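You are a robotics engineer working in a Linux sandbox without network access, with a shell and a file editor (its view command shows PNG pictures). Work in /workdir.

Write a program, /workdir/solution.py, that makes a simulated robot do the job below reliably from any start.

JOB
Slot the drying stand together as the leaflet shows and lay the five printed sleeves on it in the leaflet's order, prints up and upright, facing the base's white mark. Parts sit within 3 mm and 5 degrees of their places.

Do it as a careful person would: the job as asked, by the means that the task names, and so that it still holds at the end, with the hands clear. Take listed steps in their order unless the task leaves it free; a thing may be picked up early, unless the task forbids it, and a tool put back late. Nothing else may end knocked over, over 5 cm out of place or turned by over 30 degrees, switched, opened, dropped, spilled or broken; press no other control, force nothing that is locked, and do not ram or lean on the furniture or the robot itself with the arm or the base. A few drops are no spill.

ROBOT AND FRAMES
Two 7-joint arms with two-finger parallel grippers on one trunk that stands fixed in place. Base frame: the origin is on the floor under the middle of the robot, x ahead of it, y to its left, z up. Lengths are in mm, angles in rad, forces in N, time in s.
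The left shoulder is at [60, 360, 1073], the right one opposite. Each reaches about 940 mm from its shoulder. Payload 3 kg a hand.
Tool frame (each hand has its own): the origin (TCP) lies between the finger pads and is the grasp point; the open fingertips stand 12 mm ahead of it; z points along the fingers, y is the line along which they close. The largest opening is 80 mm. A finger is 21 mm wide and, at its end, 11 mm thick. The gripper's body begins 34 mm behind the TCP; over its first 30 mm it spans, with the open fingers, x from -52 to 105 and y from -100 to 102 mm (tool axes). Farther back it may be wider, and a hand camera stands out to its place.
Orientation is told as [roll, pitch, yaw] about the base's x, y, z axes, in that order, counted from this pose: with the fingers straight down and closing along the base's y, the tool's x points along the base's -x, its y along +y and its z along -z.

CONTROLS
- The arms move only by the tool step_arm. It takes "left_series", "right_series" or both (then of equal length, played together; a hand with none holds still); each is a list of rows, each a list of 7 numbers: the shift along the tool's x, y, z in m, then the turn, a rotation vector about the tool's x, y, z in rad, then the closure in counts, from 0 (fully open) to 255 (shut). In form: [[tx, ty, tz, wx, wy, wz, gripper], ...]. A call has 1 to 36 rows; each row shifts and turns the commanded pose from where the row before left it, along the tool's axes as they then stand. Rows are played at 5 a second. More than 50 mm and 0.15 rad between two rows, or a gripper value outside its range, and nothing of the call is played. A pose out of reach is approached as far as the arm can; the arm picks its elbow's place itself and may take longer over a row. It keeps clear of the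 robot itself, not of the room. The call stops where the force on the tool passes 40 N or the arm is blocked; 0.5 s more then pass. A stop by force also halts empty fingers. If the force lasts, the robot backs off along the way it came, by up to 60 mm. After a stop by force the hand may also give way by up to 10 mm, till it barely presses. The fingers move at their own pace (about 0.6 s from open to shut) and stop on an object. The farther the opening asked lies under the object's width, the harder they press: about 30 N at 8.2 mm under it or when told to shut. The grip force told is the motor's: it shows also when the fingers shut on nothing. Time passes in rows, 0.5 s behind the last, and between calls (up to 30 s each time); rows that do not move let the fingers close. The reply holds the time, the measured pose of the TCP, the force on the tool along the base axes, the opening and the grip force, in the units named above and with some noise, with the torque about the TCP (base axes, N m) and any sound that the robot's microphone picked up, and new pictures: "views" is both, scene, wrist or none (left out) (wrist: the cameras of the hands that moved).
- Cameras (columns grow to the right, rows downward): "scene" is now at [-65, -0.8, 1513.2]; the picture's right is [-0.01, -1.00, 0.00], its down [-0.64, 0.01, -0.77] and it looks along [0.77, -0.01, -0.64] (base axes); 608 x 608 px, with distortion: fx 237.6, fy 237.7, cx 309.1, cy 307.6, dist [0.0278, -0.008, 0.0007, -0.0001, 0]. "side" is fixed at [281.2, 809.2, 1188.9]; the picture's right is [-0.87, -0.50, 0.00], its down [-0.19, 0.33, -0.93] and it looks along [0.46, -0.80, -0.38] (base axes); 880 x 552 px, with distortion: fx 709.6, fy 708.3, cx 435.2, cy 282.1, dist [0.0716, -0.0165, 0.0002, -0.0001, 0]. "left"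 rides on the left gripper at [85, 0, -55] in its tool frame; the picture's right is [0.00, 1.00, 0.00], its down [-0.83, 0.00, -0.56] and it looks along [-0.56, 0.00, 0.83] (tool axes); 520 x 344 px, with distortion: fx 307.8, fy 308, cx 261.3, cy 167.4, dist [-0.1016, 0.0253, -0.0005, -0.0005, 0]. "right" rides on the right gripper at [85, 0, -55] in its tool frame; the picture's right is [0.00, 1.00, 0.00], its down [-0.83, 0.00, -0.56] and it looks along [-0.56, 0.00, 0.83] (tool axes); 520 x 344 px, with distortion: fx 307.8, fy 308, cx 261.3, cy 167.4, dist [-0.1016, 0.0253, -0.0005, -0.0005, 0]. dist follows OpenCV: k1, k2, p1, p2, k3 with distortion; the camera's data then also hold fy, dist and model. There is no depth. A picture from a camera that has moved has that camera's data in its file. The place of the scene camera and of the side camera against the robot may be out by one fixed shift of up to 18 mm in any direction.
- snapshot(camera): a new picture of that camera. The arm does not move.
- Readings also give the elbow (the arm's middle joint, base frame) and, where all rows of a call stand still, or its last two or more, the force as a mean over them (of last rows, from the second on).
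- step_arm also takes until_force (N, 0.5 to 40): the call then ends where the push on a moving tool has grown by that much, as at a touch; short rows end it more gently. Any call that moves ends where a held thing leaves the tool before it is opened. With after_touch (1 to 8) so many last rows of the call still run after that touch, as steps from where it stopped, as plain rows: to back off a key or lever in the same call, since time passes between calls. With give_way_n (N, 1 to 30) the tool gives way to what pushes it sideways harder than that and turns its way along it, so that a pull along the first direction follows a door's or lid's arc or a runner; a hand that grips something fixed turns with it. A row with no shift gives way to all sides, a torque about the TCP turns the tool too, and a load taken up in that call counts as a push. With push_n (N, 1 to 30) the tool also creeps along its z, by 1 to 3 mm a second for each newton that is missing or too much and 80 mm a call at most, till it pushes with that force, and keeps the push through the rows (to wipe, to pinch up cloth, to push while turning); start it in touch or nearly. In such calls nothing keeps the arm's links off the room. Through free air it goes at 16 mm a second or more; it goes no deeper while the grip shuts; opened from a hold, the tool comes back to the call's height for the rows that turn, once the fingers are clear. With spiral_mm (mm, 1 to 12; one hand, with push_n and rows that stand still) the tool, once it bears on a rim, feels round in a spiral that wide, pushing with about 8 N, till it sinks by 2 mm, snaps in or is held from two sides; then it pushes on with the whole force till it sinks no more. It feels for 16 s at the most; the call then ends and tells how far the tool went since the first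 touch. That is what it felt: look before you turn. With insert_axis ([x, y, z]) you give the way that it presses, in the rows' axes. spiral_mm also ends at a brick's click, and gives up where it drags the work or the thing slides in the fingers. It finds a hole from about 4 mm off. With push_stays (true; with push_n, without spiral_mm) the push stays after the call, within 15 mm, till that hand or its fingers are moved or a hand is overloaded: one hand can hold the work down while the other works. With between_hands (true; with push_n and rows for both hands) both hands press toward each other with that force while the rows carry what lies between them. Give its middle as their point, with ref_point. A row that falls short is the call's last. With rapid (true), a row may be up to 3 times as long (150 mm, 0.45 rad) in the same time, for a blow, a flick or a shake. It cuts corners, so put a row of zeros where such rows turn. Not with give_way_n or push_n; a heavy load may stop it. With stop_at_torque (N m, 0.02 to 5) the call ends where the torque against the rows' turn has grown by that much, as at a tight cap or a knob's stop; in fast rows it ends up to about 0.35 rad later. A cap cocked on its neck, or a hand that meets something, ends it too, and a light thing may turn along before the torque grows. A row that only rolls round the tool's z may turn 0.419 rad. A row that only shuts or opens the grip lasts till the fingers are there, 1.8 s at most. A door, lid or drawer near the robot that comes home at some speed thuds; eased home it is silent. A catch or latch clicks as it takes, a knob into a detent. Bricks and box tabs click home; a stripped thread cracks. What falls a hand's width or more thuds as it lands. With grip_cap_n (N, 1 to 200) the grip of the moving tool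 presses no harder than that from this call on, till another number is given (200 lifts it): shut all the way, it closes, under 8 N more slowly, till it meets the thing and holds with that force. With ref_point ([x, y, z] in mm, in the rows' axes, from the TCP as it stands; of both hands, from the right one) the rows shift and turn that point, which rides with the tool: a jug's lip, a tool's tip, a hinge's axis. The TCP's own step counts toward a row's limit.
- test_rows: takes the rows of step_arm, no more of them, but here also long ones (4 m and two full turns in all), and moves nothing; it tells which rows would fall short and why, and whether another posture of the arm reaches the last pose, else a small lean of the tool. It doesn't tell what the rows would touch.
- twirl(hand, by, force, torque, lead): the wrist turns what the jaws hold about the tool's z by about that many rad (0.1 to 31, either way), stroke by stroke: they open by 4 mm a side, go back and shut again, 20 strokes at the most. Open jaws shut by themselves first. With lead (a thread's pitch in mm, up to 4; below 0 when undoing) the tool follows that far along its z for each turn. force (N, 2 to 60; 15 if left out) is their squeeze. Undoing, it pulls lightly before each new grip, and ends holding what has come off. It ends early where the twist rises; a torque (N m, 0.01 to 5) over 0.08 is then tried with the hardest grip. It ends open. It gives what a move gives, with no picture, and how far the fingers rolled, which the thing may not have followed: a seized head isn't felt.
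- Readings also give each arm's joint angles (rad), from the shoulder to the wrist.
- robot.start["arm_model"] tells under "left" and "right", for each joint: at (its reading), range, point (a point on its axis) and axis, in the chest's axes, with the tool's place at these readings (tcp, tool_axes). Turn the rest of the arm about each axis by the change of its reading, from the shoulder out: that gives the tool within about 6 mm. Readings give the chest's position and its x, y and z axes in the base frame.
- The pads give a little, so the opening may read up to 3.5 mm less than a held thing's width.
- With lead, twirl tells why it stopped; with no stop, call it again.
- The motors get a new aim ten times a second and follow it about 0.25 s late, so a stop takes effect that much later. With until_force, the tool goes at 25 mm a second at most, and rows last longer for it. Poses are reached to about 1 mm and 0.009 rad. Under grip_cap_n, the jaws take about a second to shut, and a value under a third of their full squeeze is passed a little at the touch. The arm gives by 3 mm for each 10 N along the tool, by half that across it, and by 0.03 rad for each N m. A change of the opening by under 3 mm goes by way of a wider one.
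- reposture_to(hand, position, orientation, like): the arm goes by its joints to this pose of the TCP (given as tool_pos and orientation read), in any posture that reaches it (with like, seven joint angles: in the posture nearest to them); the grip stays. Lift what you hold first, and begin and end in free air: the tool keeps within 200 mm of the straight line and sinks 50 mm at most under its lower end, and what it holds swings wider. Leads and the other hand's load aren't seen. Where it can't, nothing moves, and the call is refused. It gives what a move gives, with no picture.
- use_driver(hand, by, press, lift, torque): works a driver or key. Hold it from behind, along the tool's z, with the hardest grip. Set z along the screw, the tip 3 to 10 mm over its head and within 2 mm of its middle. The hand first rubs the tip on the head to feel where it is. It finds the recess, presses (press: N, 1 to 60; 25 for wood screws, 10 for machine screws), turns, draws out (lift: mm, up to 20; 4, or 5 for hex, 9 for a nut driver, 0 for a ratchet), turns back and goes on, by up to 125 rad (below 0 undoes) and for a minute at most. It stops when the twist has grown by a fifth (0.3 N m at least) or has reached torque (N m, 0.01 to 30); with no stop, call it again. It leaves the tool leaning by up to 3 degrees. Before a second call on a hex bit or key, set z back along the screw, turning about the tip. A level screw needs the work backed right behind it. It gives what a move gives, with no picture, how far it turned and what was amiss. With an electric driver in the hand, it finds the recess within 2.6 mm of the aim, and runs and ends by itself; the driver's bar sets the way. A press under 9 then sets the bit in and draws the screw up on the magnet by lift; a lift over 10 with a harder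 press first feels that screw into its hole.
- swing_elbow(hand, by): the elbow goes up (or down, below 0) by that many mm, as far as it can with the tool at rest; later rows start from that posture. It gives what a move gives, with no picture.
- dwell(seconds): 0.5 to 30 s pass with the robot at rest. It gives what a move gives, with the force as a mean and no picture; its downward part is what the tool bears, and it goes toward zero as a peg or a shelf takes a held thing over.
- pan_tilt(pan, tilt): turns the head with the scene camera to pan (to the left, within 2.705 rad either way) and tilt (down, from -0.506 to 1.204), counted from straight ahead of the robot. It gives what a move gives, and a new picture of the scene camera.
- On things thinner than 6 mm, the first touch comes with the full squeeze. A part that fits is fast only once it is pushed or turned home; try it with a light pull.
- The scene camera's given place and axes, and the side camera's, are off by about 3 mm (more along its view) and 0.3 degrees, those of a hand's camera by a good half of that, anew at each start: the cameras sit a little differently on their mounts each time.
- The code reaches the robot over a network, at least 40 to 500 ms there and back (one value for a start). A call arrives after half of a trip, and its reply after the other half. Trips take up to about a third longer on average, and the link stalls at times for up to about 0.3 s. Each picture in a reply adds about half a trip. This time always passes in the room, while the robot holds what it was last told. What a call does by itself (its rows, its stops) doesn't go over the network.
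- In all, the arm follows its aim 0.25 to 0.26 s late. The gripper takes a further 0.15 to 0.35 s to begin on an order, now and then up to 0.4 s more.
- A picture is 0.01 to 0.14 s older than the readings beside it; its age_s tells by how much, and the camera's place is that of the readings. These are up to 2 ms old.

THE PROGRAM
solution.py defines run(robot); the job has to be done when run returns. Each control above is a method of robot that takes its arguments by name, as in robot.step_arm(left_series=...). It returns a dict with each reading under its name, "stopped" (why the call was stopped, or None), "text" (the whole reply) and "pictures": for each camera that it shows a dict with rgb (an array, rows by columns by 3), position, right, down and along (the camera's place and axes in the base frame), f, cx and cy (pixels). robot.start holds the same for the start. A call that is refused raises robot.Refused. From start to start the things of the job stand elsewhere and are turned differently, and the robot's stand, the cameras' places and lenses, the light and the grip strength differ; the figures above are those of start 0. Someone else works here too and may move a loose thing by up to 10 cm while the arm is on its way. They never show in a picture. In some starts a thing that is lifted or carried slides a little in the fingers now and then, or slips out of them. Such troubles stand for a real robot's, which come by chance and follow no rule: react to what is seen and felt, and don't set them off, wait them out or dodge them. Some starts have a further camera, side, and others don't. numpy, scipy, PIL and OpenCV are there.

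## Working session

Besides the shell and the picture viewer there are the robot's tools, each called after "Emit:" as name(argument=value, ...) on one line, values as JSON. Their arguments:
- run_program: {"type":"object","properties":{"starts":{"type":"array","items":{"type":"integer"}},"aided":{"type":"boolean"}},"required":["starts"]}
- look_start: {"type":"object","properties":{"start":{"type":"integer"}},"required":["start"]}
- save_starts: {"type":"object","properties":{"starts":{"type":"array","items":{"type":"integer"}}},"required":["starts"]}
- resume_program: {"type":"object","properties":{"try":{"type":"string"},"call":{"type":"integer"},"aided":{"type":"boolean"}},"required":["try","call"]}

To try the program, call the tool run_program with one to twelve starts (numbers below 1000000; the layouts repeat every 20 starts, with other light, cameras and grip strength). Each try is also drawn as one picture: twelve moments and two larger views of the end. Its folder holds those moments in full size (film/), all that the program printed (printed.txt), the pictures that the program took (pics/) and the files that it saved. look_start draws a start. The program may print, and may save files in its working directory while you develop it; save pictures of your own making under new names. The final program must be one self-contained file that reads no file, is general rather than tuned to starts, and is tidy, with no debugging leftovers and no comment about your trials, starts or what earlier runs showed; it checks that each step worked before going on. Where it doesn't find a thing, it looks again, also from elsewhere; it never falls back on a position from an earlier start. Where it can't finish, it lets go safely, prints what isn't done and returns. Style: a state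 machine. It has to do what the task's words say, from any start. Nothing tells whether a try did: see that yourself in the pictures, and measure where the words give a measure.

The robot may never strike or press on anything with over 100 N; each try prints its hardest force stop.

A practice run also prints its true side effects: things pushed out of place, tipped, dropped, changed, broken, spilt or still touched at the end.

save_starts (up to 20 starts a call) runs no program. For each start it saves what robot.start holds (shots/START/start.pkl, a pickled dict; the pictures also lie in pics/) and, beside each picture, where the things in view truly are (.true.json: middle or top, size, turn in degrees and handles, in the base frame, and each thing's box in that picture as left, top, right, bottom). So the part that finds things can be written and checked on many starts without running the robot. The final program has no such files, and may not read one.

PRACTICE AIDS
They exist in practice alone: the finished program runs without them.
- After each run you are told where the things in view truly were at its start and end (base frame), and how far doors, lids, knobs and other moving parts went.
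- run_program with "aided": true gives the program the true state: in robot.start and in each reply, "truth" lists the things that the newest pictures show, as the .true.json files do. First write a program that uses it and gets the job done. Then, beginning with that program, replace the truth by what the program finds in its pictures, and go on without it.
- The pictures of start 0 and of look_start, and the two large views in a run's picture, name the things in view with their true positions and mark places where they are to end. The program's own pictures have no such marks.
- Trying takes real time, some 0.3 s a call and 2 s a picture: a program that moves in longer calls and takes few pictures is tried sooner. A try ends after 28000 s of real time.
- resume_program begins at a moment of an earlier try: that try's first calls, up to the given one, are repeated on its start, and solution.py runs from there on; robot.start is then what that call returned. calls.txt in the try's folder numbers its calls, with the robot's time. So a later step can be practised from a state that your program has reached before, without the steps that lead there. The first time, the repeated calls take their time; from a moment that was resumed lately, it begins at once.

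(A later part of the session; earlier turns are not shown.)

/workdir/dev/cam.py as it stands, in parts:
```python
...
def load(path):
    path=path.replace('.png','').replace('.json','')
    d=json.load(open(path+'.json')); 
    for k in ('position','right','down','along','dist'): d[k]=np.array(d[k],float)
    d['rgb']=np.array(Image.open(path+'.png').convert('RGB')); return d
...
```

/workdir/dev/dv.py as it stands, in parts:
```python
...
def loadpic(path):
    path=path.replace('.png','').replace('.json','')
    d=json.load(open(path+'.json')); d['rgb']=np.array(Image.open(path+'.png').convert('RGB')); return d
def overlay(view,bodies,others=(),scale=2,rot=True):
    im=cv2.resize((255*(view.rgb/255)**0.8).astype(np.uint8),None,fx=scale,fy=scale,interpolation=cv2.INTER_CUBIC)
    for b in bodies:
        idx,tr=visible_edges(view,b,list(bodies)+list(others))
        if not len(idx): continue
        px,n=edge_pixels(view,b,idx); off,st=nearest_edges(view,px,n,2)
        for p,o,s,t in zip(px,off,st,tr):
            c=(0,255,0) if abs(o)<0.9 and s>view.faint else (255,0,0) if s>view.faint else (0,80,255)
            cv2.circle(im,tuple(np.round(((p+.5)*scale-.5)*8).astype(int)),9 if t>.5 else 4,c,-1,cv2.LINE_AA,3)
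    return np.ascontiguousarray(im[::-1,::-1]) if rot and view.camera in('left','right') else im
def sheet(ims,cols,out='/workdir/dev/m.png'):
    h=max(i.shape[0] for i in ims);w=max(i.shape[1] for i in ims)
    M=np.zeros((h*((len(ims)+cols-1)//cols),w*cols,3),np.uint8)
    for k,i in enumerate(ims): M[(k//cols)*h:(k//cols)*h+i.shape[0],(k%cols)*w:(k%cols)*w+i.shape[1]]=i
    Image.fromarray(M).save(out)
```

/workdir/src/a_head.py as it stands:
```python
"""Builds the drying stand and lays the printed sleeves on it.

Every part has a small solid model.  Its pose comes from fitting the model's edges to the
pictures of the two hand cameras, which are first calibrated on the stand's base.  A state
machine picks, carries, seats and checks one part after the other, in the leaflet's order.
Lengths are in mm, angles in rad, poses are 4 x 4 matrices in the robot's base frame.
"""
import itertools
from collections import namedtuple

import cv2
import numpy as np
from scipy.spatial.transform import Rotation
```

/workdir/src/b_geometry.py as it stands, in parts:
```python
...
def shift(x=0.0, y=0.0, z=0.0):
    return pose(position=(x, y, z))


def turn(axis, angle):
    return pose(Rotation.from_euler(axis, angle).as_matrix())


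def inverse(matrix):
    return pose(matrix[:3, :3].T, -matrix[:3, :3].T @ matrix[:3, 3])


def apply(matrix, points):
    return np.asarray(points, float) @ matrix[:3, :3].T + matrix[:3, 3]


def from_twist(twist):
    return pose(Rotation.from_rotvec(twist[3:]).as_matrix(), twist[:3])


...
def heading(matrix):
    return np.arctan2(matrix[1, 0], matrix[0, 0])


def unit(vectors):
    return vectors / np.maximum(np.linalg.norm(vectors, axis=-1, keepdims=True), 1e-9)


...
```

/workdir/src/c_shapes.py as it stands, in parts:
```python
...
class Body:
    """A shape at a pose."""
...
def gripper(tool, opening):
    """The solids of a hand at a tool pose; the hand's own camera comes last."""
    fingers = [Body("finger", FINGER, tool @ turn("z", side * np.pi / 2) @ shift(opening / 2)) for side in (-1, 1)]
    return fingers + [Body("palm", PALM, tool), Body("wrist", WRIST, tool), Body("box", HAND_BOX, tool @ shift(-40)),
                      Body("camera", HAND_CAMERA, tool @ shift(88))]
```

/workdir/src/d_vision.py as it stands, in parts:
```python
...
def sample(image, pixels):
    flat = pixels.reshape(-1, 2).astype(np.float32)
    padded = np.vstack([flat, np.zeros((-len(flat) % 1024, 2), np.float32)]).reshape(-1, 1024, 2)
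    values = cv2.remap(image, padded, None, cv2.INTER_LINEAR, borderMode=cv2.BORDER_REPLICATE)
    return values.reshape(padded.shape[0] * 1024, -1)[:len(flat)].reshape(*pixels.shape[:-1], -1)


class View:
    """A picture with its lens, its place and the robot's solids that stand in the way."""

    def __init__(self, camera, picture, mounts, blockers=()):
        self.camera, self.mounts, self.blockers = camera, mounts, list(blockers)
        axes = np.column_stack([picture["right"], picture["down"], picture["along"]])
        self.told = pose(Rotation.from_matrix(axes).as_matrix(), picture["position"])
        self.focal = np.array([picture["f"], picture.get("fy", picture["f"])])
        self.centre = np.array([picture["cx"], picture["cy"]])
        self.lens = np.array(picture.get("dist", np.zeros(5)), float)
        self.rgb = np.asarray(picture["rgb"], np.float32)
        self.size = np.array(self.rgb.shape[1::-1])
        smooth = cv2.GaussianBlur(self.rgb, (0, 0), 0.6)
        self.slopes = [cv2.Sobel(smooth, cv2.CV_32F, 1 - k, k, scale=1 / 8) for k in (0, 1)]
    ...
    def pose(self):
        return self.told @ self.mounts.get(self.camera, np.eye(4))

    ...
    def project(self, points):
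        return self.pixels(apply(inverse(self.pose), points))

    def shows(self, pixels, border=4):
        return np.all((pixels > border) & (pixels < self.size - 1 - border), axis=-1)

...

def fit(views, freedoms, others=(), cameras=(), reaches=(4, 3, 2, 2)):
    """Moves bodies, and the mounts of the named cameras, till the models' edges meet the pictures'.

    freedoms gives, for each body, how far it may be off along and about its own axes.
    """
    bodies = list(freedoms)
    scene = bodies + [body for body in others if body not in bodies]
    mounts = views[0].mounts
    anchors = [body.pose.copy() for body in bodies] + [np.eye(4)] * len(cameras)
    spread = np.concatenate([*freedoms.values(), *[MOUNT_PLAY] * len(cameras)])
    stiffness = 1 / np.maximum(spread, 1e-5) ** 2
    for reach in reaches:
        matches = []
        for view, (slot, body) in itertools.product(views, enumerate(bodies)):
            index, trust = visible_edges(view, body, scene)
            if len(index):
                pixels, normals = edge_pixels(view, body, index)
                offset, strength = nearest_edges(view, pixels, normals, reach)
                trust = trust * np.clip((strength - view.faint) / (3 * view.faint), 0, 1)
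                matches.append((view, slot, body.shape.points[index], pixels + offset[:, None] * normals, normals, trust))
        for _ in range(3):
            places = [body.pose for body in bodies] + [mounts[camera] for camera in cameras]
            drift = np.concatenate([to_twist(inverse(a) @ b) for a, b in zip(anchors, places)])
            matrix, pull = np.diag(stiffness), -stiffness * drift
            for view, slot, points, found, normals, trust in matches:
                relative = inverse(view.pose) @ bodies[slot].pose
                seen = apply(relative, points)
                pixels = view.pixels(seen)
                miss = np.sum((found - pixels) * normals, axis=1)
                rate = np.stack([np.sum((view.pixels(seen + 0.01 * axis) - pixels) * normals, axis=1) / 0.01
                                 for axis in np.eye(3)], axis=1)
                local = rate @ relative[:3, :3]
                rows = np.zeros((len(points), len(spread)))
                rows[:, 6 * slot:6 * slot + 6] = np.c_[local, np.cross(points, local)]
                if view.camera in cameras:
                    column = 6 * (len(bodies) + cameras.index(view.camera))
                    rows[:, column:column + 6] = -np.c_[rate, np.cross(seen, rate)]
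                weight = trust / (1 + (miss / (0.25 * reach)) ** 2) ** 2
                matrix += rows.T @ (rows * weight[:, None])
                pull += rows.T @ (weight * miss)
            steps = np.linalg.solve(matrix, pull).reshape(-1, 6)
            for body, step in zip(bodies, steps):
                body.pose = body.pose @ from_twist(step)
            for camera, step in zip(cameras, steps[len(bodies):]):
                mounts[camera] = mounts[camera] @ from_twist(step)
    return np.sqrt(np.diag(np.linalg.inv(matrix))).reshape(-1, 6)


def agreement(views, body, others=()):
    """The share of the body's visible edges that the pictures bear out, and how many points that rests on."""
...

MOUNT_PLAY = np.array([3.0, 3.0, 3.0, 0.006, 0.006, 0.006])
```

View /workdir/dev/leaf.png

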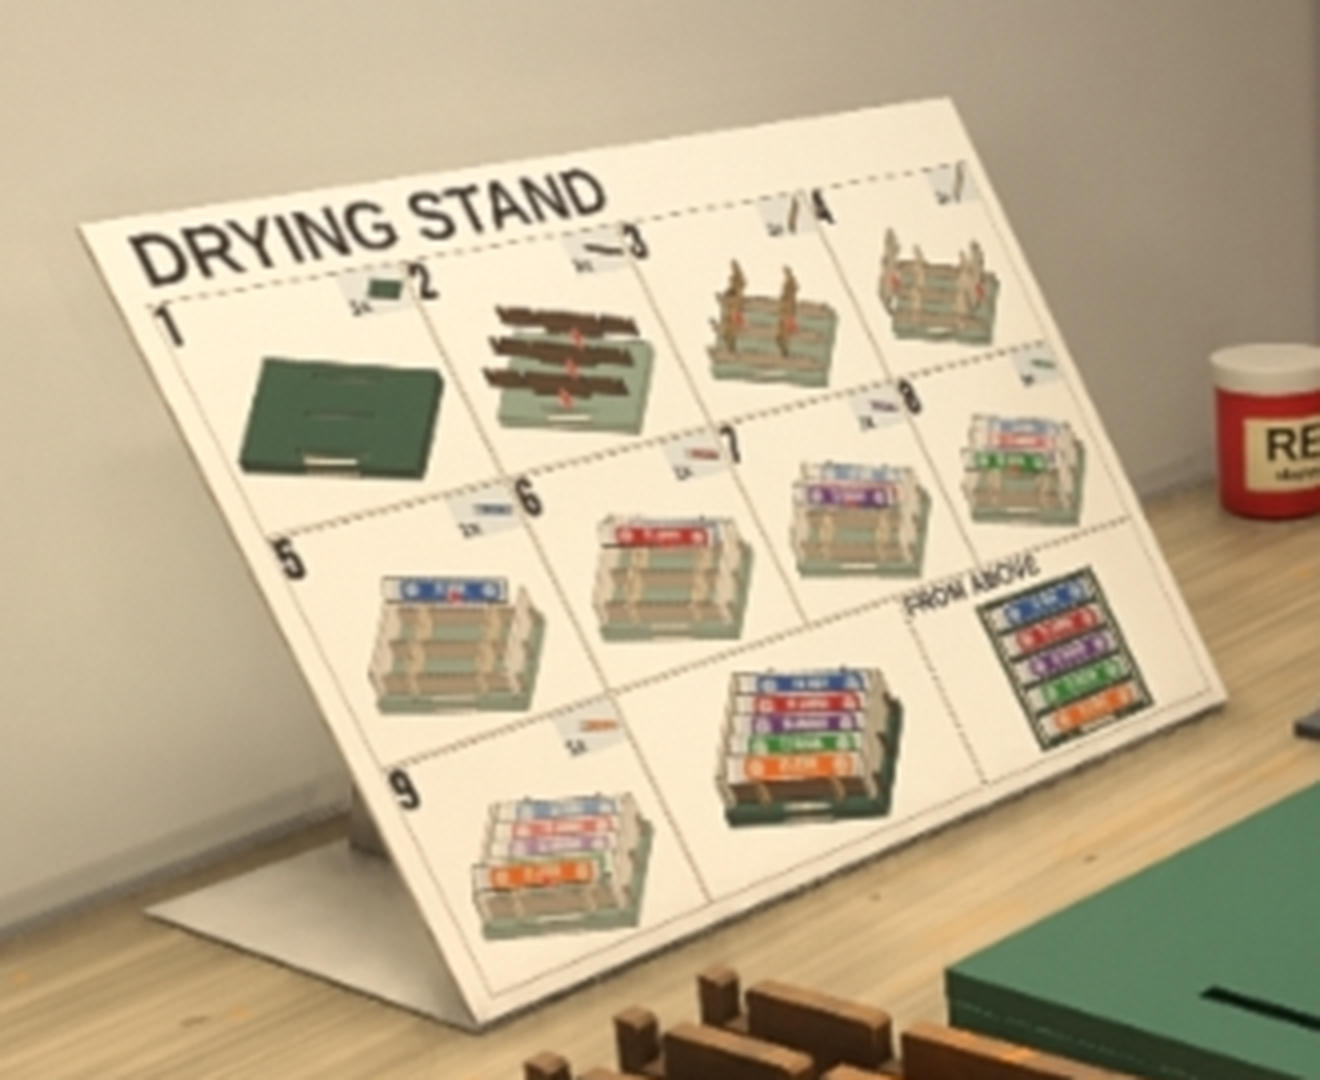

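```bash
cd /workdir; python3 - <<'E'
import re
s=open('src/d_vision.py').read()
s=s.replace('''class View:
    """A picture with its lens, its place and the robot's solids that stand in the way."""

    def __init__(self, camera, picture, mounts, blockers=()):
        self.camera, self.mounts, self.blockers = camera, mounts, list(blockers)
''','''class Mount:
    """A camera's two fixed errors: a bias of its told place in the base frame, and its seat on the mount."""

    PLAY = np.array([3.0, 3.0, 3.0, 0.006, 0.006, 0.006])

    def __init__(self):
        self.bias, self.seat = np.eye(4), np.eye(4)

    def place(self, told):
        return pose(self.bias[:3, :3].T @ told[:3, :3], told[:3, 3] - self.bias[:3, 3]) @ self.seat


class View:
    """A picture with its lens, its place and the robot's solids that stand in the way."""

    def __init__(self, picture, mount, blockers=()):
        self.mount, self.blockers = mount, list(blockers)
''')
s=s.replace("return self.told @ self.mounts.get(self.camera, np.eye(4))","return self.mount.place(self.told)")
s=s.replace("def fit(views, freedoms, others=(), cameras=(),","def fit(views, freedoms, others=(), mounts=(),")
s=s.replace("Moves bodies, and the mounts of the named cameras,","Moves bodies, and the seats of the given mounts,")
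s=s.replace("    mounts = views[0].mounts\n","")
s=s.replace("[np.eye(4)] * len(cameras)","[np.eye(4)] * len(mounts)").replace("[MOUNT_PLAY] * len(cameras)","[Mount.PLAY] * len(mounts)")
s=s.replace("[mounts[camera] for camera in cameras]","[mount.seat for mount in mounts]")
s=s.replace("if view.camera in cameras:","if view.mount in mounts:").replace("cameras.index(view.camera)","mounts.index(view.mount)")
s=s.replace('''            for camera, step in zip(cameras, steps[len(bodies):]):
                mounts[camera] = mounts[camera] @ from_twist(step)''','''            for mount, step in zip(mounts, steps[len(bodies):]):
                mount.seat = mount.seat @ from_twist(step)''')
s=s.replace('''MOUNT_PLAY = np.array([3.0, 3.0, 3.0, 0.006, 0.006, 0.006])


''','''def direction_field(view, frame, grid, level, cell):
    """The picture's edges as they would lie on a level of the frame: doubled angles of up to unit length."""
    points = apply(frame, np.dstack([grid, np.full(grid.shape[:2], level)]))
    pixels = view.project(points)
    middle = len(grid) // 2
    stride = np.linalg.norm(pixels[middle, middle] - pixels[middle - 1, middle - 1]) / np.sqrt(2)
    flat = sample(cv2.GaussianBlur(view.rgb, (0, 0), float(np.clip(0.5 * stride, 0.4, 4.0))), pixels)
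    slope = cv2.Sobel(flat, cv2.CV_32F, 1, 0, scale=1 / 8) + 1j * cv2.Sobel(flat, cv2.CV_32F, 0, 1, scale=1 / 8)
    field = np.sum(slope * slope, axis=2)
    return field / (np.abs(field) + (2 * view.faint + 4) ** 2) * view.shows(pixels, 2)


def search(views, body, frame, reach, angles, cell, count=8):
    """The likeliest poses of a body that may have slid in the frame's x-y plane and turned about its z."""
    shape, rest = body.shape, inverse(frame) @ body.pose
    eyes = [apply(inverse(body.pose), view.pose[:3, 3]) for view in views]
    facing = np.mean([np.einsum("nkj,nj->nk", shape.normals, eye - shape.points) > 0 for eye in eyes], axis=0) > 0.4
    outward = (shape.normals @ rest[2, :3]) * np.sign(apply(inverse(frame), views[0].pose[:3, 3])[2]) > 0.3
    tangents = shape.tangents @ rest[:3, :3].T
    used = (facing & outward).any(axis=1) & (np.abs(tangents[:, 2]) < 0.6)
    points, tangents = apply(rest, shape.points[used]), tangents[used]
    places, directions = points[:, 0] + 1j * points[:, 1], unit(tangents[:, :2]) @ [1j, -1]
    crossing = np.abs(shape.tangents[used, 0]) < 0.5
    weights = np.where(crossing, np.sqrt(np.clip(np.sum(~crossing) / max(np.sum(crossing), 1), 1, 9)), 1.0)
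    levels = np.round(points[:, 2] / (3 * cell)).astype(int)

    size = cv2.getOptimalDFTSize(int(2 * (reach + np.abs(places).max()) / cell) + 2)
    steps = (np.arange(size) - size // 2) * cell
    grid = np.dstack(np.meshgrid(steps, steps))
    spectra = {level: fft2(sum(direction_field(view, frame, grid, points[levels == level, 2].mean(), cell)
                               for view in views).astype(np.complex64)) for level in set(levels)}
    best, best_angle = np.full((size, size), -np.inf, np.float32), np.zeros((size, size))
    for angle in angles:
        turned, total = places * np.exp(1j * angle) / cell, 0
        rows, columns = np.round(turned.imag).astype(int), np.round(turned.real).astype(int)
        marks = weights * (directions * np.exp(1j * angle)) ** 2
        for level, spectrum in spectra.items():
            kernel, here = np.zeros((size, size), np.complex64), levels == level
            np.add.at(kernel, (rows[here], columns[here]), marks[here])
            total = total + spectrum * np.conj(fft2(kernel))
        score = ifft2(total).real
        best_angle[score > best] = angle
        best = np.maximum(best, score)
    best[np.linalg.norm(grid, axis=2) > reach] = -np.inf
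    peaks = np.flatnonzero((best == cv2.dilate(best, np.ones((5, 5)))) & (best > 0))
    peaks = peaks[np.argsort(-best.flat[peaks])[:count]]
    return [(best.flat[i] / weights.sum() / len(views),
             frame @ shift(*grid.reshape(-1, 2)[i]) @ turn("z", best_angle.flat[i]) @ rest) for i in peaks]


''')
open('src/d_vision.py','w').write(s)
s=open('src/a_head.py').read()
s=s.replace("from scipy.spatial","from scipy.fft import fft2, ifft2\nfrom scipy.spatial")
open('src/a_head.py','w').write(s)
s=open('dev/dv.py').read()
s=s.replace("if rot and view.camera in('left','right')","if rot and view.size[0]==520")
s+='''
R0=np.diag([-1.,1,-1]); _a=np.arctan2(0.5633,0.8263)
CAM=pose(np.array([[0,1,0],[-np.cos(_a),0,-np.sin(_a)],[-np.sin(_a),0,np.cos(_a)]]).T,[85,0,-55])
def toolpose(r,h): return pose(Rotation.from_euler('xyz',r[h+'_orientation']).as_matrix()@R0,r[h+'_tool_pos'])
def calib(s):
    D=pickle.load(open(f'/workdir/runs/007_start{s}/calib.pkl','rb')); T=D['truth']; V={}
    t=[t for t in T if t['name']=='stand base'][0]
    base=Body('base',BASE,shift(*t['centre'][:2],767)@turn('z',np.radians(t['yaw'])))
    M={h:Mount() for h in('left','right','scene')}; dd={'left':[],'right':[]}
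    for e in D['log']:
        h=e['cam']
        if h=='scene': V['scene']=[View(e['pic'],M[h])]; continue
        tool=toolpose(e['read'],h); v=View(e['pic'],M[h],gripper(tool,e['read'][h+'_opening'])[:2]); V.setdefault(e['tag'],[]).append(v); n=tool@CAM
        dd[h].append(np.r_[v.told[:3,3]-n[:3,3],Rotation.from_matrix(v.told[:3,:3]@n[:3,:3].T).as_rotvec()])
    for h in dd: M[h].bias=from_twist(np.mean(dd[h],0))
    fit(V['base'],{base:[10,10,10,0,0,0.1]},mounts=[M['left'],M['right']],reaches=(8,6,4,3,2,2))
    return V,base,T
def truths(s):
    T={}
    for f in glob.glob(f'/workdir/shots/{s}/pics/*.true.json'):
        d=json.load(open(f)); d=d if isinstance(d,list) else d.get('things',d)
        for t in d: T[(t['name'],tuple(t['centre']))]=t
    return list(T.values())
def ps(P): return f"({P[0,3]:.1f},{P[1,3]:.1f},{P[2,3]:.1f},{np.degrees(heading(P)):.1f})"
'''
open('dev/dv.py','w').write(s)
E
cat > /tmp/s1.py <<'E'
exec(open('/workdir/dev/dv.py').read())
import time
for s in (2,7,13,18):
    V,base,T=calib(s)
    print(s,'base',ps(base.pose))
    t0=time.time()
    r=search(V['scene'],Body('b',BASE,shift(600,0,767)),shift(600,0,767),450,np.radians(np.arange(-180,180,2)),4,4)
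    print('  scene base',round(time.time()-t0,1),[(round(float(a),2),ps(P)) for a,P in r])
    t0=time.time()
    r=search(V['scene'],Body('b',SLEEVE,shift(600,0,758)),shift(600,0,758),550,np.radians(np.arange(-180,180,2)),4,8)
    print('  scene slv',round(time.time()-t0,1),[(round(float(a),2),ps(P)) for a,P in r])
    rk=[t for t in T if t['name']=='slat board'][0]; F=shift(*rk['centre'][:2],747.7)
    print('  truth',[(t['name'][:1],*t['centre'][:2],t['yaw']) for t in T if t['name'] in('cross bearer','toothed rail','side guard')])
    for n,sh in (('bearer',BEARER),('rail',RAIL),('guard',GUARD)):
        t0=time.time()
        r=search([V['rack'][k] for k in (1,2,3)],Body('b',sh,F),F,170,np.radians(np.arange(-10,10.1,0.7)),1.5,7)
        print('  ',n,round(time.time()-t0,1),[(round(float(a),2),ps(P)) for a,P in r])
E
python3 /tmp/s1.py
```

```text
2 base (502.9,105.1,767.2,-89.8)
  scene base 0.6 [(0.85, '(512.0,108.0,767.0,-90.0)'), (0.53, '(512.0,80.0,767.0,-92.0)'), (0.52, '(492.0,-180.0,767.0,-94.0)'), (0.51, '(488.0,108.0,767.0,90.0)')]
  scene slv 0.6 [(0.81, '(612.0,-208.0,758.0,-96.0)'), (0.79, '(476.0,-196.0,758.0,-96.0)'), (0.78, '(544.0,-204.0,758.0,-94.0)'), (0.76, '(680.0,-216.0,758.0,-94.0)'), (0.72, '(408.0,-192.0,758.0,-94.0)'), (0.65, '(608.0,-224.0,758.0,86.0)'), (0.65, '(472.0,-212.0,758.0,84.0)'), (0.59, '(476.0,-168.0,758.0,-94.0)')]
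  truth [('c', 522.0, 374.0, -2.0), ('c', 520.0, 338.0, -2.0), ('c', 519.0, 302.0, -2.0), ('t', 525.0, 445.0, -2.0), ('s', 527.0, 517.0, -2.0), ('t', 523.0, 409.0, -2.0), ('s', 526.0, 481.0, -2.0)]
   bearer 0.7 [(0.64, '(521.5,337.0,747.7,-2.3)'), (0.64, '(523.0,373.0,747.7,-2.3)'), (0.57, '(520.0,301.0,747.7,-2.3)'), (0.48, '(532.0,337.0,747.7,-2.3)'), (0.47, '(533.5,373.0,747.7,-2.3)'), (0.44, '(530.5,301.0,747.7,-2.3)'), (0.42, '(509.5,337.0,747.7,-1.6)')]
   rail 1.3 [(0.65, '(526.0,445.0,747.7,-2.3)'), (0.64, '(524.5,409.0,747.7,-2.3)'), (0.45, '(574.0,407.5,747.7,-2.3)'), (0.44, '(473.5,410.5,747.7,-2.3)'), (0.43, '(575.5,443.5,747.7,-1.6)'), (0.43, '(475.0,446.5,747.7,-2.3)'), (0.34, '(623.5,406.0,747.7,-1.6)')]
   guard 0.5 [(0.88, '(526.0,481.0,747.7,-2.3)'), (0.86, '(527.5,517.0,747.7,-2.3)'), (0.78, '(518.5,481.0,747.7,-2.3)'), (0.74, '(511.0,482.5,747.7,-2.3)'), (0.68, '(556.0,481.0,747.7,-1.6)'), (0.63, '(568.0,479.5,747.7,-2.3)'), (0.59, '(581.5,479.5,747.7,-1.6)')]
7 base (589.3,-63.0,767.0,-91.0)
  scene base 0.6 [(0.81, '(608.0,-60.0,767.0,-90.0)'), (0.54, '(528.0,-376.0,767.0,-90.0)'), (0.52, '(528.0,-360.0,767.0,-90.0)'), (0.51, '(488.0,-376.0,767.0,90.0)')]
  scene slv 0.6 [(0.82, '(512.0,-368.0,758.0,-90.0)'), (0.81, '(444.0,-372.0,758.0,-90.0)'), (0.8, '(652.0,-368.0,758.0,-90.0)'), (0.78, '(724.0,-368.0,758.0,-90.0)'), (0.77, '(584.0,-368.0,758.0,-90.0)'), (0.72, '(652.0,-352.0,758.0,92.0)'), (0.66, '(652.0,-336.0,758.0,-90.0)'), (0.6, '(512.0,-340.0,758.0,-88.0)')]
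  truth [('c', 578.0, 226.0, 1.0), ('c', 579.0, 190.0, 1.0), ('c', 579.0, 154.0, 1.0), ('t', 577.0, 298.0, 1.0), ('s', 577.0, 370.0, 1.0), ('t', 578.0, 262.0, 1.0), ('s', 577.0, 334.0, 1.0)]
   bearer 0.7 [(0.65, '(579.5,190.0,747.7,0.5)'), (0.63, '(578.0,226.0,747.7,0.5)'), (0.52, '(579.5,154.0,747.7,0.5)'), (0.48, '(590.0,190.0,747.7,0.5)'), (0.46, '(590.0,226.0,747.7,0.5)'), (0.43, '(567.5,190.0,747.7,0.5)'), (0.42, '(567.5,226.0,747.7,0.5)')]
   rail 1.4 [(0.68, '(578.0,298.0,747.7,0.5)'), (0.64, '(579.5,262.0,747.7,0.5)'), (0.46, '(629.0,299.5,747.7,1.2)'), (0.46, '(528.5,298.0,747.7,-0.2)'), (0.45, '(528.5,262.0,747.7,0.5)'), (0.45, '(629.0,263.5,747.7,0.5)'), (0.33, '(678.5,299.5,747.7,1.2)')]
   guard 0.5 [(0.88, '(578.0,334.0,747.7,1.2)'), (0.85, '(578.0,370.0,747.7,0.5)'), (0.78, '(570.5,334.0,747.7,0.5)'), (0.74, '(561.5,334.0,747.7,0.5)'), (0.72, '(554.0,334.0,747.7,1.2)'), (0.7, '(599.0,370.0,747.7,1.2)'), (0.69, '(558.5,370.0,747.7,1.2)')]
13 base (556.1,-6.3,767.1,-86.2)
  scene base 0.6 [(0.87, '(564.0,-4.0,767.0,-86.0)'), (0.61, '(572.0,-304.0,767.0,-86.0)'), (0.6, '(504.0,-308.0,767.0,-88.0)'), (0.56, '(532.0,-304.0,767.0,92.0)')]
  scene slv 0.6 [(0.84, '(488.0,-332.0,758.0,-86.0)'), (0.81, '(556.0,-328.0,758.0,-88.0)'), (0.81, '(624.0,-324.0,758.0,-88.0)'), (0.8, '(420.0,-336.0,758.0,-86.0)'), (0.77, '(696.0,-320.0,758.0,-88.0)'), (0.72, '(624.0,-308.0,758.0,92.0)'), (0.71, '(556.0,-312.0,758.0,92.0)'), (0.7, '(628.0,-340.0,758.0,94.0)')]
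  truth [('c', 576.0, 270.0, -2.0), ('c', 575.0, 234.0, -2.0), ('c', 573.0, 198.0, -2.0), ('t', 579.0, 342.0, -2.0), ('s', 582.0, 414.0, -2.0), ('t', 577.0, 306.0, -2.0), ('s', 580.0, 378.0, -2.0)]
   bearer 0.7 [(0.64, '(575.5,234.0,747.7,-2.3)'), (0.64, '(577.0,270.0,747.7,-2.3)'), (0.55, '(574.0,198.0,747.7,-2.3)'), (0.48, '(586.0,234.0,747.7,-2.3)'), (0.47, '(587.5,270.0,747.7,-2.3)'), (0.45, '(584.5,198.0,747.7,-2.3)'), (0.42, '(563.5,234.0,747.7,-1.6)')]
   rail 1.3 [(0.69, '(580.0,342.0,747.7,-2.3)'), (0.67, '(578.5,306.0,747.7,-2.3)'), (0.46, '(629.5,340.5,747.7,-2.3)'), (0.46, '(628.0,304.5,747.7,-2.3)'), (0.46, '(527.5,307.5,747.7,-2.3)'), (0.46, '(529.0,343.5,747.7,-2.3)'), (0.33, '(680.5,339.0,747.7,-2.3)')]
   guard 0.5 [(0.88, '(580.0,378.0,747.7,-2.3)'), (0.86, '(581.5,414.0,747.7,-2.3)'), (0.78, '(572.5,378.0,747.7,-2.3)'), (0.74, '(574.0,414.0,747.7,-2.3)'), (0.74, '(563.5,378.0,747.7,-2.3)'), (0.72, '(598.0,378.0,747.7,-1.6)'), (0.72, '(557.5,379.5,747.7,-1.6)')]
18 base (574.1,59.9,767.0,88.1)
  scene base 0.6 [(0.78, '(596.0,60.0,767.0,88.0)'), (0.53, '(592.0,-296.0,767.0,-90.0)'), (0.52, '(660.0,-296.0,767.0,-90.0)'), (0.49, '(616.0,-296.0,767.0,90.0)')]
  scene slv 0.6 [(0.82, '(576.0,-288.0,758.0,-90.0)'), (0.76, '(716.0,-288.0,758.0,-90.0)'), (0.75, '(644.0,-288.0,758.0,-90.0)'), (0.73, '(576.0,-272.0,758.0,92.0)'), (0.73, '(712.0,-272.0,758.0,92.0)'), (0.71, '(504.0,-288.0,758.0,-90.0)'), (0.69, '(784.0,-284.0,758.0,-90.0)'), (0.68, '(644.0,-272.0,758.0,92.0)')]
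  truth [('c', 612.0, 324.0, 0.0), ('c', 612.0, 288.0, 0.0), ('c', 612.0, 252.0, 0.0), ('t', 612.0, 396.0, 0.0), ('s', 612.0, 468.0, 0.0), ('t', 612.0, 360.0, 0.0), ('s', 612.0, 432.0, 0.0)]
   bearer 0.6 [(0.66, '(612.0,288.0,747.7,-0.2)'), (0.65, '(612.0,324.0,747.7,-0.2)'), (0.6, '(612.0,252.0,747.7,-0.2)'), (0.47, '(622.5,288.0,747.7,-0.2)'), (0.47, '(622.5,324.0,747.7,-0.2)'), (0.45, '(622.5,252.0,747.7,-0.2)'), (0.41, '(549.0,324.0,747.7,-0.2)')]
   rail 1.1 [(0.68, '(613.5,396.0,747.7,-0.2)'), (0.64, '(612.0,360.0,747.7,-0.2)'), (0.47, '(562.5,396.0,747.7,-0.2)'), (0.46, '(562.5,360.0,747.7,-0.2)'), (0.46, '(663.0,396.0,747.7,-0.2)'), (0.45, '(663.0,360.0,747.7,-0.2)'), (0.34, '(513.0,396.0,747.7,-0.2)')]
   guard 0.4 [(0.88, '(612.0,433.5,747.7,-0.2)'), (0.86, '(612.0,468.0,747.7,-0.2)'), (0.78, '(604.5,432.0,747.7,-0.2)'), (0.74, '(595.5,432.0,747.7,-0.2)'), (0.74, '(604.5,468.0,747.7,0.5)'), (0.66, '(646.5,432.0,747.7,-0.2)'), (0.65, '(646.5,468.0,747.7,-0.2)')]
```

```bash
cd /workdir; cat > /tmp/s2.py <<'E'
exec(open('/workdir/dev/dv.py').read())
import time
LEAF=box(420,297,-3,0,spacing=10)
BOARD=box(260,320,-7.5,0,spacing=6)
ims=[]
for s in (2,7,13,18):
    D=pickle.load(open(f'/workdir/runs/007_start{s}/calib.pkl','rb')); T=D['truth']; V=[View(D['log'][0]['pic'],Mount())]
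    print(s,[(t['name'][:6],*t['centre'][:2],t['yaw']) for t in T if t['name'] in('slat board','side guard','leaflet')])
    F=shift(600,0,747.7)
    for n,sh in (('bearer',BEARER),('guard',GUARD),('board',BOARD)):
        t0=time.time()
        r=search(V,Body('b',sh,F),F,600,np.radians(np.arange(-90,90,2)),3,5)
        print('  ',n,round(time.time()-t0,1),[(round(float(a),2),ps(P)) for a,P in r])
    F=shift(850,0,740); rest=F@turn('z',-np.pi/2)@turn('x',np.radians(63))@shift(0,148.5,0)
    t0=time.time()
    r=search(V,Body('l',LEAF,rest),F,400,np.radians(np.arange(-40,40,2)),4,5)
    print('   leaf',round(time.time()-t0,1),[(round(float(a),2),ps(P)) for a,P in r])
    b=Body('l',LEAF,r[0][1]); fit(V,{b:[30,30,30,.05,.1,.1]},reaches=(6,4,3,2,2)); print('     fit',ps(b.pose),np.degrees(np.arccos(b.pose[2,2])),agreement(V,b))
    ims.append(overlay(V[0],[b],scale=2)[300:750,300:900])
sheet(ims,2)
E
python3 /tmp/s2.py
```

```text
2 [('side g', 527.0, 517.0, -2.0), ('side g', 526.0, 481.0, -2.0), ('slat b', 523.0, 409.0, -92.0), ('leafle', 840.0, 80.0, -88.0)]
   bearer 1.2 [(0.5, '(531.0,345.0,747.7,-2.0)'), (0.48, '(531.0,381.0,747.7,-2.0)'), (0.48, '(528.0,309.0,747.7,-2.0)'), (0.42, '(411.0,-189.0,747.7,86.0)'), (0.42, '(420.0,-180.0,747.7,86.0)')]
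   guard 1.2 [(0.84, '(537.0,528.0,747.7,-2.0)'), (0.84, '(537.0,489.0,747.7,-2.0)'), (0.78, '(525.0,528.0,747.7,-2.0)'), (0.73, '(501.0,492.0,747.7,-2.0)'), (0.73, '(336.0,393.0,747.7,88.0)')]
   board 0.9 [(0.7, '(552.0,-204.0,747.7,86.0)'), (0.62, '(537.0,120.0,747.7,0.0)'), (0.62, '(534.0,411.0,747.7,88.0)'), (0.59, '(498.0,123.0,747.7,-2.0)'), (0.57, '(507.0,-201.0,747.7,84.0)')]
   leaf 0.2 [(0.69, '(837.3,84.7,872.3,-86.0)'), (0.64, '(833.3,104.7,872.3,-86.0)'), (0.64, '(845.4,110.4,872.3,-88.0)'), (0.62, '(833.3,116.7,872.3,-86.0)'), (0.61, '(845.4,130.4,872.3,-88.0)')]
     fit (820.8,84.1,884.2,-89.3) 60.06785117001652 (np.float64(0.9652777777777778), np.float64(144.0))
7 [('side g', 577.0, 370.0, 1.0), ('side g', 577.0, 334.0, 1.0), ('slat b', 578.0, 262.0, -89.0)]
   bearer 1.2 [(0.54, '(594.0,159.0,747.7,0.0)'), (0.52, '(594.0,195.0,747.7,0.0)'), (0.47, '(594.0,231.0,747.7,0.0)'), (0.43, '(456.0,-345.0,747.7,-90.0)'), (0.41, '(531.0,159.0,747.7,0.0)')]
   guard 1.1 [(0.81, '(588.0,378.0,747.7,0.0)'), (0.8, '(576.0,378.0,747.7,2.0)'), (0.78, '(597.0,342.0,747.7,0.0)'), (0.78, '(585.0,342.0,747.7,2.0)'), (0.76, '(573.0,342.0,747.7,2.0)')]
   board 0.9 [(0.64, '(597.0,-375.0,747.7,-88.0)'), (0.64, '(636.0,-72.0,747.7,0.0)'), (0.6, '(609.0,-72.0,747.7,0.0)'), (0.59, '(525.0,-375.0,747.7,-90.0)'), (0.58, '(594.0,-72.0,747.7,0.0)')]
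   leaf 0.2 [(0.61, '(553.4,-146.4,872.3,-92.0)'), (0.61, '(553.4,-126.4,872.3,-92.0)'), (0.57, '(933.0,-29.0,872.3,-84.0)'), (0.57, '(553.4,-166.4,872.3,-92.0)'), (0.54, '(557.4,-34.4,872.3,-92.0)')]
     fit (550.8,-140.5,878.1,-92.5) 63.58258911352972 (np.float64(0.5109075043630017), np.float64(114.60000000000001))
13 [('side g', 582.0, 414.0, -2.0), ('side g', 580.0, 378.0, -2.0), ('slat b', 577.0, 306.0, -92.0), ('leafle', 862.0, 23.0, -91.0)]
   bearer 1.1 [(0.52, '(582.0,204.0,747.7,-2.0)'), (0.46, '(582.0,240.0,747.7,-2.0)'), (0.45, '(585.0,276.0,747.7,-2.0)'), (0.42, '(627.0,-303.0,747.7,-88.0)'), (0.41, '(435.0,-312.0,747.7,-88.0)')]
   guard 1.1 [(0.82, '(588.0,387.0,747.7,-2.0)'), (0.82, '(588.0,426.0,747.7,-2.0)'), (0.79, '(573.0,387.0,747.7,-2.0)'), (0.79, '(576.0,426.0,747.7,-2.0)'), (0.74, '(543.0,390.0,747.7,0.0)')]
   board 0.8 [(0.66, '(570.0,-333.0,747.7,-88.0)'), (0.6, '(525.0,-333.0,747.7,-88.0)'), (0.59, '(498.0,-333.0,747.7,-88.0)'), (0.57, '(606.0,-351.0,747.7,2.0)'), (0.56, '(483.0,-357.0,747.7,2.0)')]
   leaf 0.2 [(0.67, '(869.4,33.6,872.3,-92.0)'), (0.61, '(869.4,53.6,872.3,-92.0)'), (0.61, '(869.4,73.6,872.3,-92.0)'), (0.61, '(861.4,10.4,872.3,-88.0)'), (0.57, '(865.4,-14.4,872.3,-92.0)')]
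     fit (840.6,24.3,888.4,-88.2) 60.09879173439301 (np.float64(0.8888888888888888), np.float64(144.0))
18 [('side g', 612.0, 468.0, 0.0), ('side g', 612.0, 432.0, 0.0), ('slat b', 612.0, 360.0, -90.0)]
   bearer 1.2 [(0.47, '(711.0,-267.0,747.7,-90.0)'), (0.45, '(645.0,-267.0,747.7,-90.0)'), (0.44, '(633.0,255.0,747.7,0.0)'), (0.43, '(711.0,-276.0,747.7,-90.0)'), (0.42, '(579.0,-267.0,747.7,-90.0)')]
   guard 1.2 [(0.82, '(627.0,441.0,747.7,0.0)'), (0.79, '(618.0,438.0,747.7,0.0)'), (0.77, '(621.0,477.0,747.7,0.0)'), (0.77, '(639.0,477.0,747.7,0.0)'), (0.75, '(423.0,48.0,747.7,88.0)')]
   board 0.9 [(0.62, '(621.0,-264.0,747.7,0.0)'), (0.6, '(600.0,69.0,747.7,-2.0)'), (0.59, '(582.0,69.0,747.7,-2.0)'), (0.59, '(621.0,-312.0,747.7,0.0)'), (0.56, '(600.0,57.0,747.7,-2.0)')]
   leaf 0.2 [(0.51, '(997.0,37.0,872.3,-96.0)'), (0.5, '(981.4,36.0,872.3,-90.0)'), (0.49, '(981.4,56.0,872.3,-90.0)'), (0.48, '(981.4,16.0,872.3,-90.0)'), (0.47, '(985.4,81.6,872.3,-92.0)')]
     fit (955.6,32.1,893.0,-89.4) 61.07861479137743 (np.float64(0.9166666666666666), np.float64(144.0))
```

View /workdir/dev/m.png

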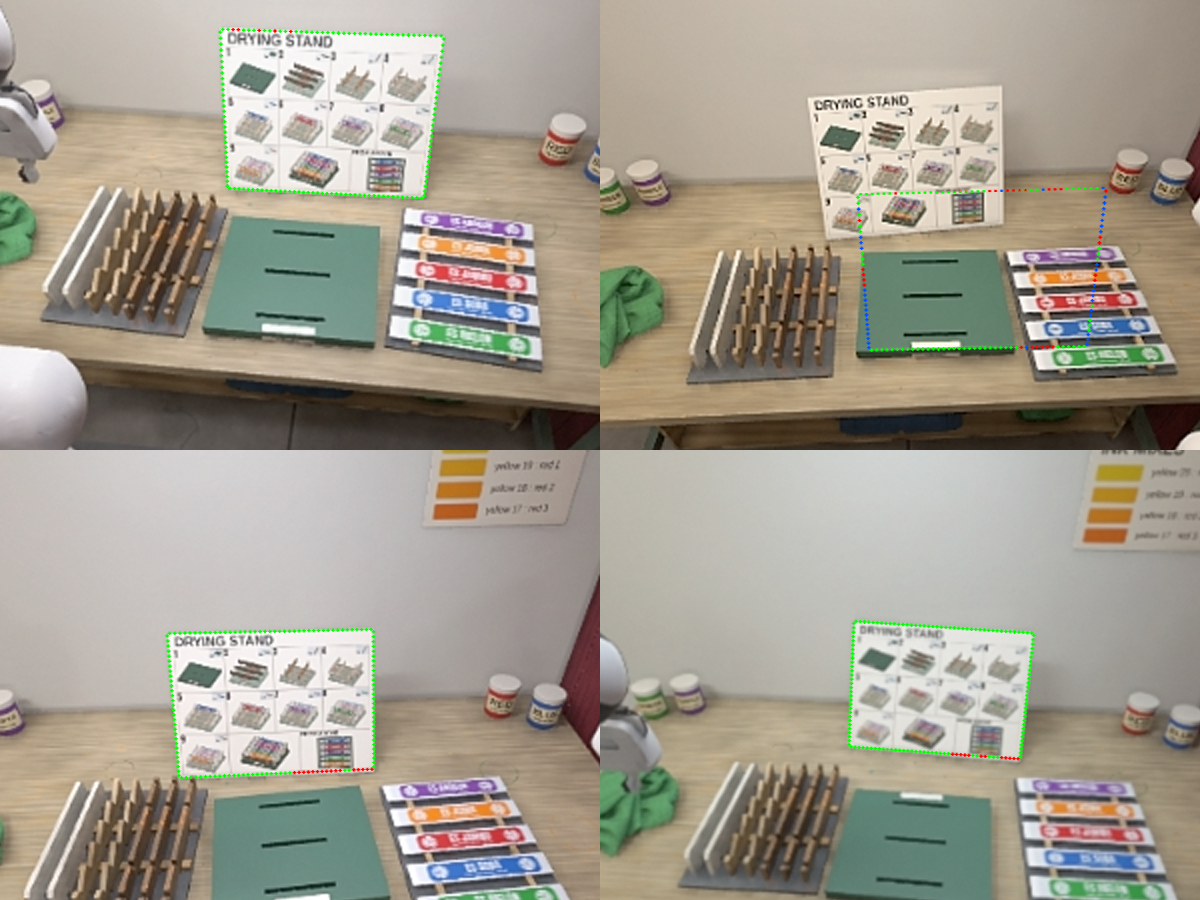

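```bash
cd /workdir; cat > /tmp/s3.py <<'E'
exec(open('/workdir/dev/dv.py').read())
LEAF=box(420,297,-3,0,spacing=6)
M=Mount()
V=[View(loadpic(f'runs/004_start14/pics/{k:03d}_left'),M) for k in (3,6,8,10,13,15)]
F=shift(850,0,740); rest=F@turn('z',-np.pi/2)@turn('x',np.radians(61))@shift(0,148.5,0)
r=search(V[:3],Body('l',LEAF,rest),F,200,np.radians(np.arange(-20,20,1)),3,3)
print([(round(float(a),2),ps(P)) for a,P in r])
b=Body('l',LEAF,r[0][1]); fit(V,{b:[30,30,30,.1,.01,.1]},reaches=(12,10,8,6,4,3,2,2)); print('fit',ps(b.pose),np.degrees(np.arccos(b.pose[2,2])),agreement(V,b),apply(b.pose,[[0,-148.5,0],[0,148.5,0]]))
g=np.dstack(np.meshgrid(np.arange(-220,220,.4),np.arange(160,-160,-.4),[0])).reshape(800,1100,3)
acc=0;w=0
for v in V:
    px=v.project(apply(b.pose,g)); m=v.shows(px)[...,None]*1.0/np.linalg.norm(v.pose[:3,3]-b.pose[:3,3])**6; acc=acc+sample(v.rgb,px)*m; w=w+m
im=np.nan_to_num(acc/(w+1e-30)).clip(0,255).astype(np.uint8)
for x in range(-200,201,50): cv2.putText(im,str(x),(int((x+220)/.4),795),0,.5,(255,0,0)); cv2.line(im,(int((x+220)/.4),770),(int((x+220)/.4),800),(255,0,0))
for y in range(-150,151,25): cv2.putText(im,str(y),(0,int((160-y)/.4)),0,.5,(255,0,0)); cv2.line(im,(0,int((160-y)/.4)),(30,int((160-y)/.4)),(255,0,0))
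Image.fromarray(im).save('dev/m.png')
E
python3 /tmp/s3.py
```

```text
[(0.19, '(916.0,-24.5,869.9,-88.0)'), (0.18, '(919.0,31.3,869.9,-89.0)'), (0.17, '(919.0,61.3,869.9,-89.0)')]
fit (920.9,-24.0,863.8,-88.2) 61.161216320242175 (np.float64(0.31718898385565053), np.float64(1053.0)) [[849.247 -25.882 733.729]
 [992.455 -22.021 993.893]]
```

View /workdir/dev/m.png

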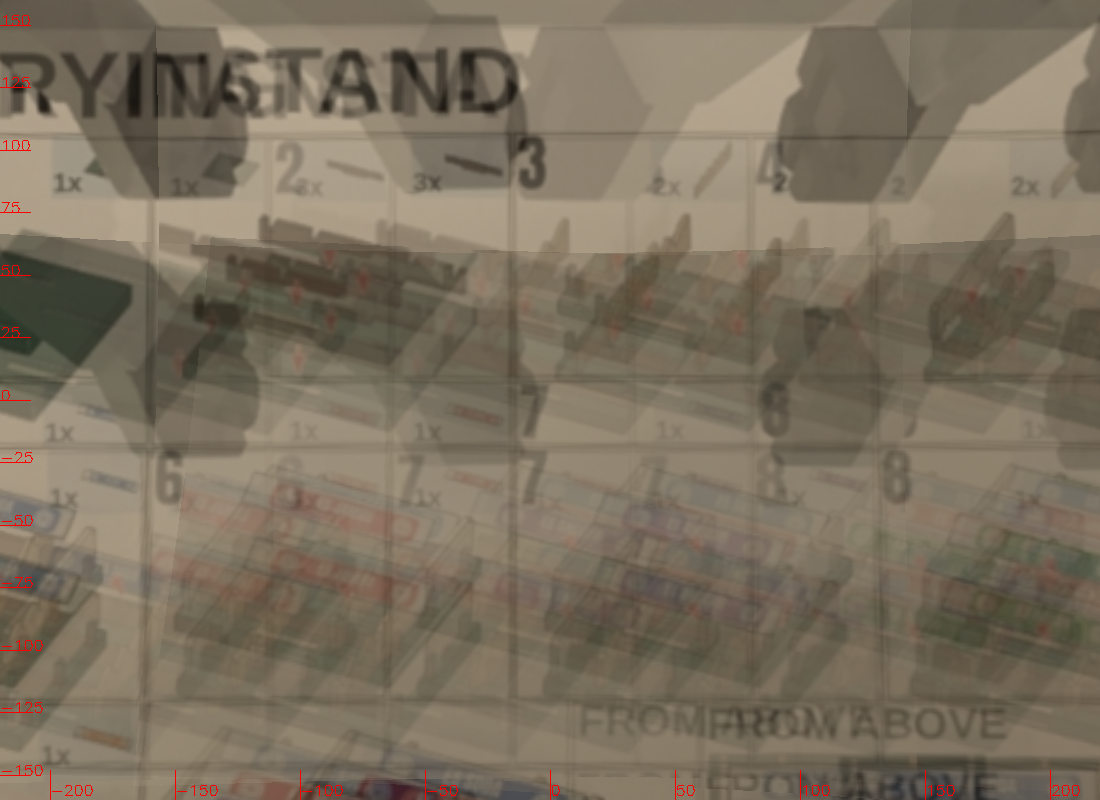

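```bash
cd /workdir; cat > /tmp/s3.py <<'E'
exec(open('/workdir/dev/dv.py').read())
LEAF=box(420,297,-3,0,spacing=6)
M=Mount()
W=[View(loadpic(f'runs/004_start14/pics/000_side'),Mount())]
V=[View(loadpic(f'runs/004_start14/pics/{k:03d}_left'),M) for k in (3,6,8,10,13,15)]
F=shift(850,0,740); rest=F@turn('z',-np.pi/2)@turn('x',np.radians(61))@shift(0,148.5,0)
r=search(W,Body('l',LEAF,rest),F,200,np.radians(np.arange(-20,20,1)),3,3)
print([(round(float(a),2),ps(P)) for a,P in r])
b=Body('l',LEAF,r[0][1]); fit(W,{b:[30,30,30,.1,.01,.1]},reaches=(12,10,8,6,4,3,2,2)); print('fit',ps(b.pose),np.degrees(np.arccos(b.pose[2,2])),agreement(W,b),apply(b.pose,[[0,-148.5,0],[0,148.5,0]]))
fit(V,{b:[30,30,30,.1,.01,.1]},reaches=(16,12,10,8,6,4,3,2,2)); print('fit',ps(b.pose),np.degrees(np.arccos(b.pose[2,2])),agreement(V,b),apply(b.pose,[[0,-148.5,0],[0,148.5,0]]))
g=np.dstack(np.meshgrid(np.arange(-220,220,.4),np.arange(160,-160,-.4),[0])).reshape(800,1100,3)
acc=0;w=0
for v in V:
    px=v.project(apply(b.pose,g)); m=(v.shows(px)&(px[...,1]<250))[...,None]*1.0/np.linalg.norm(v.pose[:3,3]-b.pose[:3,3])**6; acc=acc+sample(v.rgb,px)*m; w=w+m
im=np.nan_to_num(1.3*acc/(w+1e-30)).clip(0,255).astype(np.uint8)
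for x in range(-200,201,50): cv2.putText(im,str(x),(int((x+220)/.4),795),0,.5,(255,0,0)); cv2.line(im,(int((x+220)/.4),770),(int((x+220)/.4),800),(255,0,0))
for y in range(-150,151,25): cv2.putText(im,str(y),(0,int((160-y)/.4)),0,.5,(255,0,0)); cv2.line(im,(0,int((160-y)/.4)),(30,int((160-y)/.4)),(255,0,0))
Image.fromarray(im).save('dev/m.png')
E
python3 /tmp/s3.py
```

```text
[(0.56, '(837.9,-35.2,869.9,-87.0)'), (0.55, '(841.0,-57.5,869.9,-88.0)'), (0.54, '(840.9,-71.2,869.9,-87.0)')]
fit (832.1,-14.4,874.4,-86.3) 61.29431533593361 (np.float64(0.6011693685108834), np.float64(215.60957014574547)) [[ 760.671  -15.577  744.255]
 [ 903.518  -13.298 1004.637]]
fit (828.9,-12.5,872.8,-87.6) 59.52452383021114 (np.float64(0.5444264943457189), np.float64(619.0)) [[ 753.686  -15.277  744.863]
 [ 904.213   -9.684 1000.83 ]]
```

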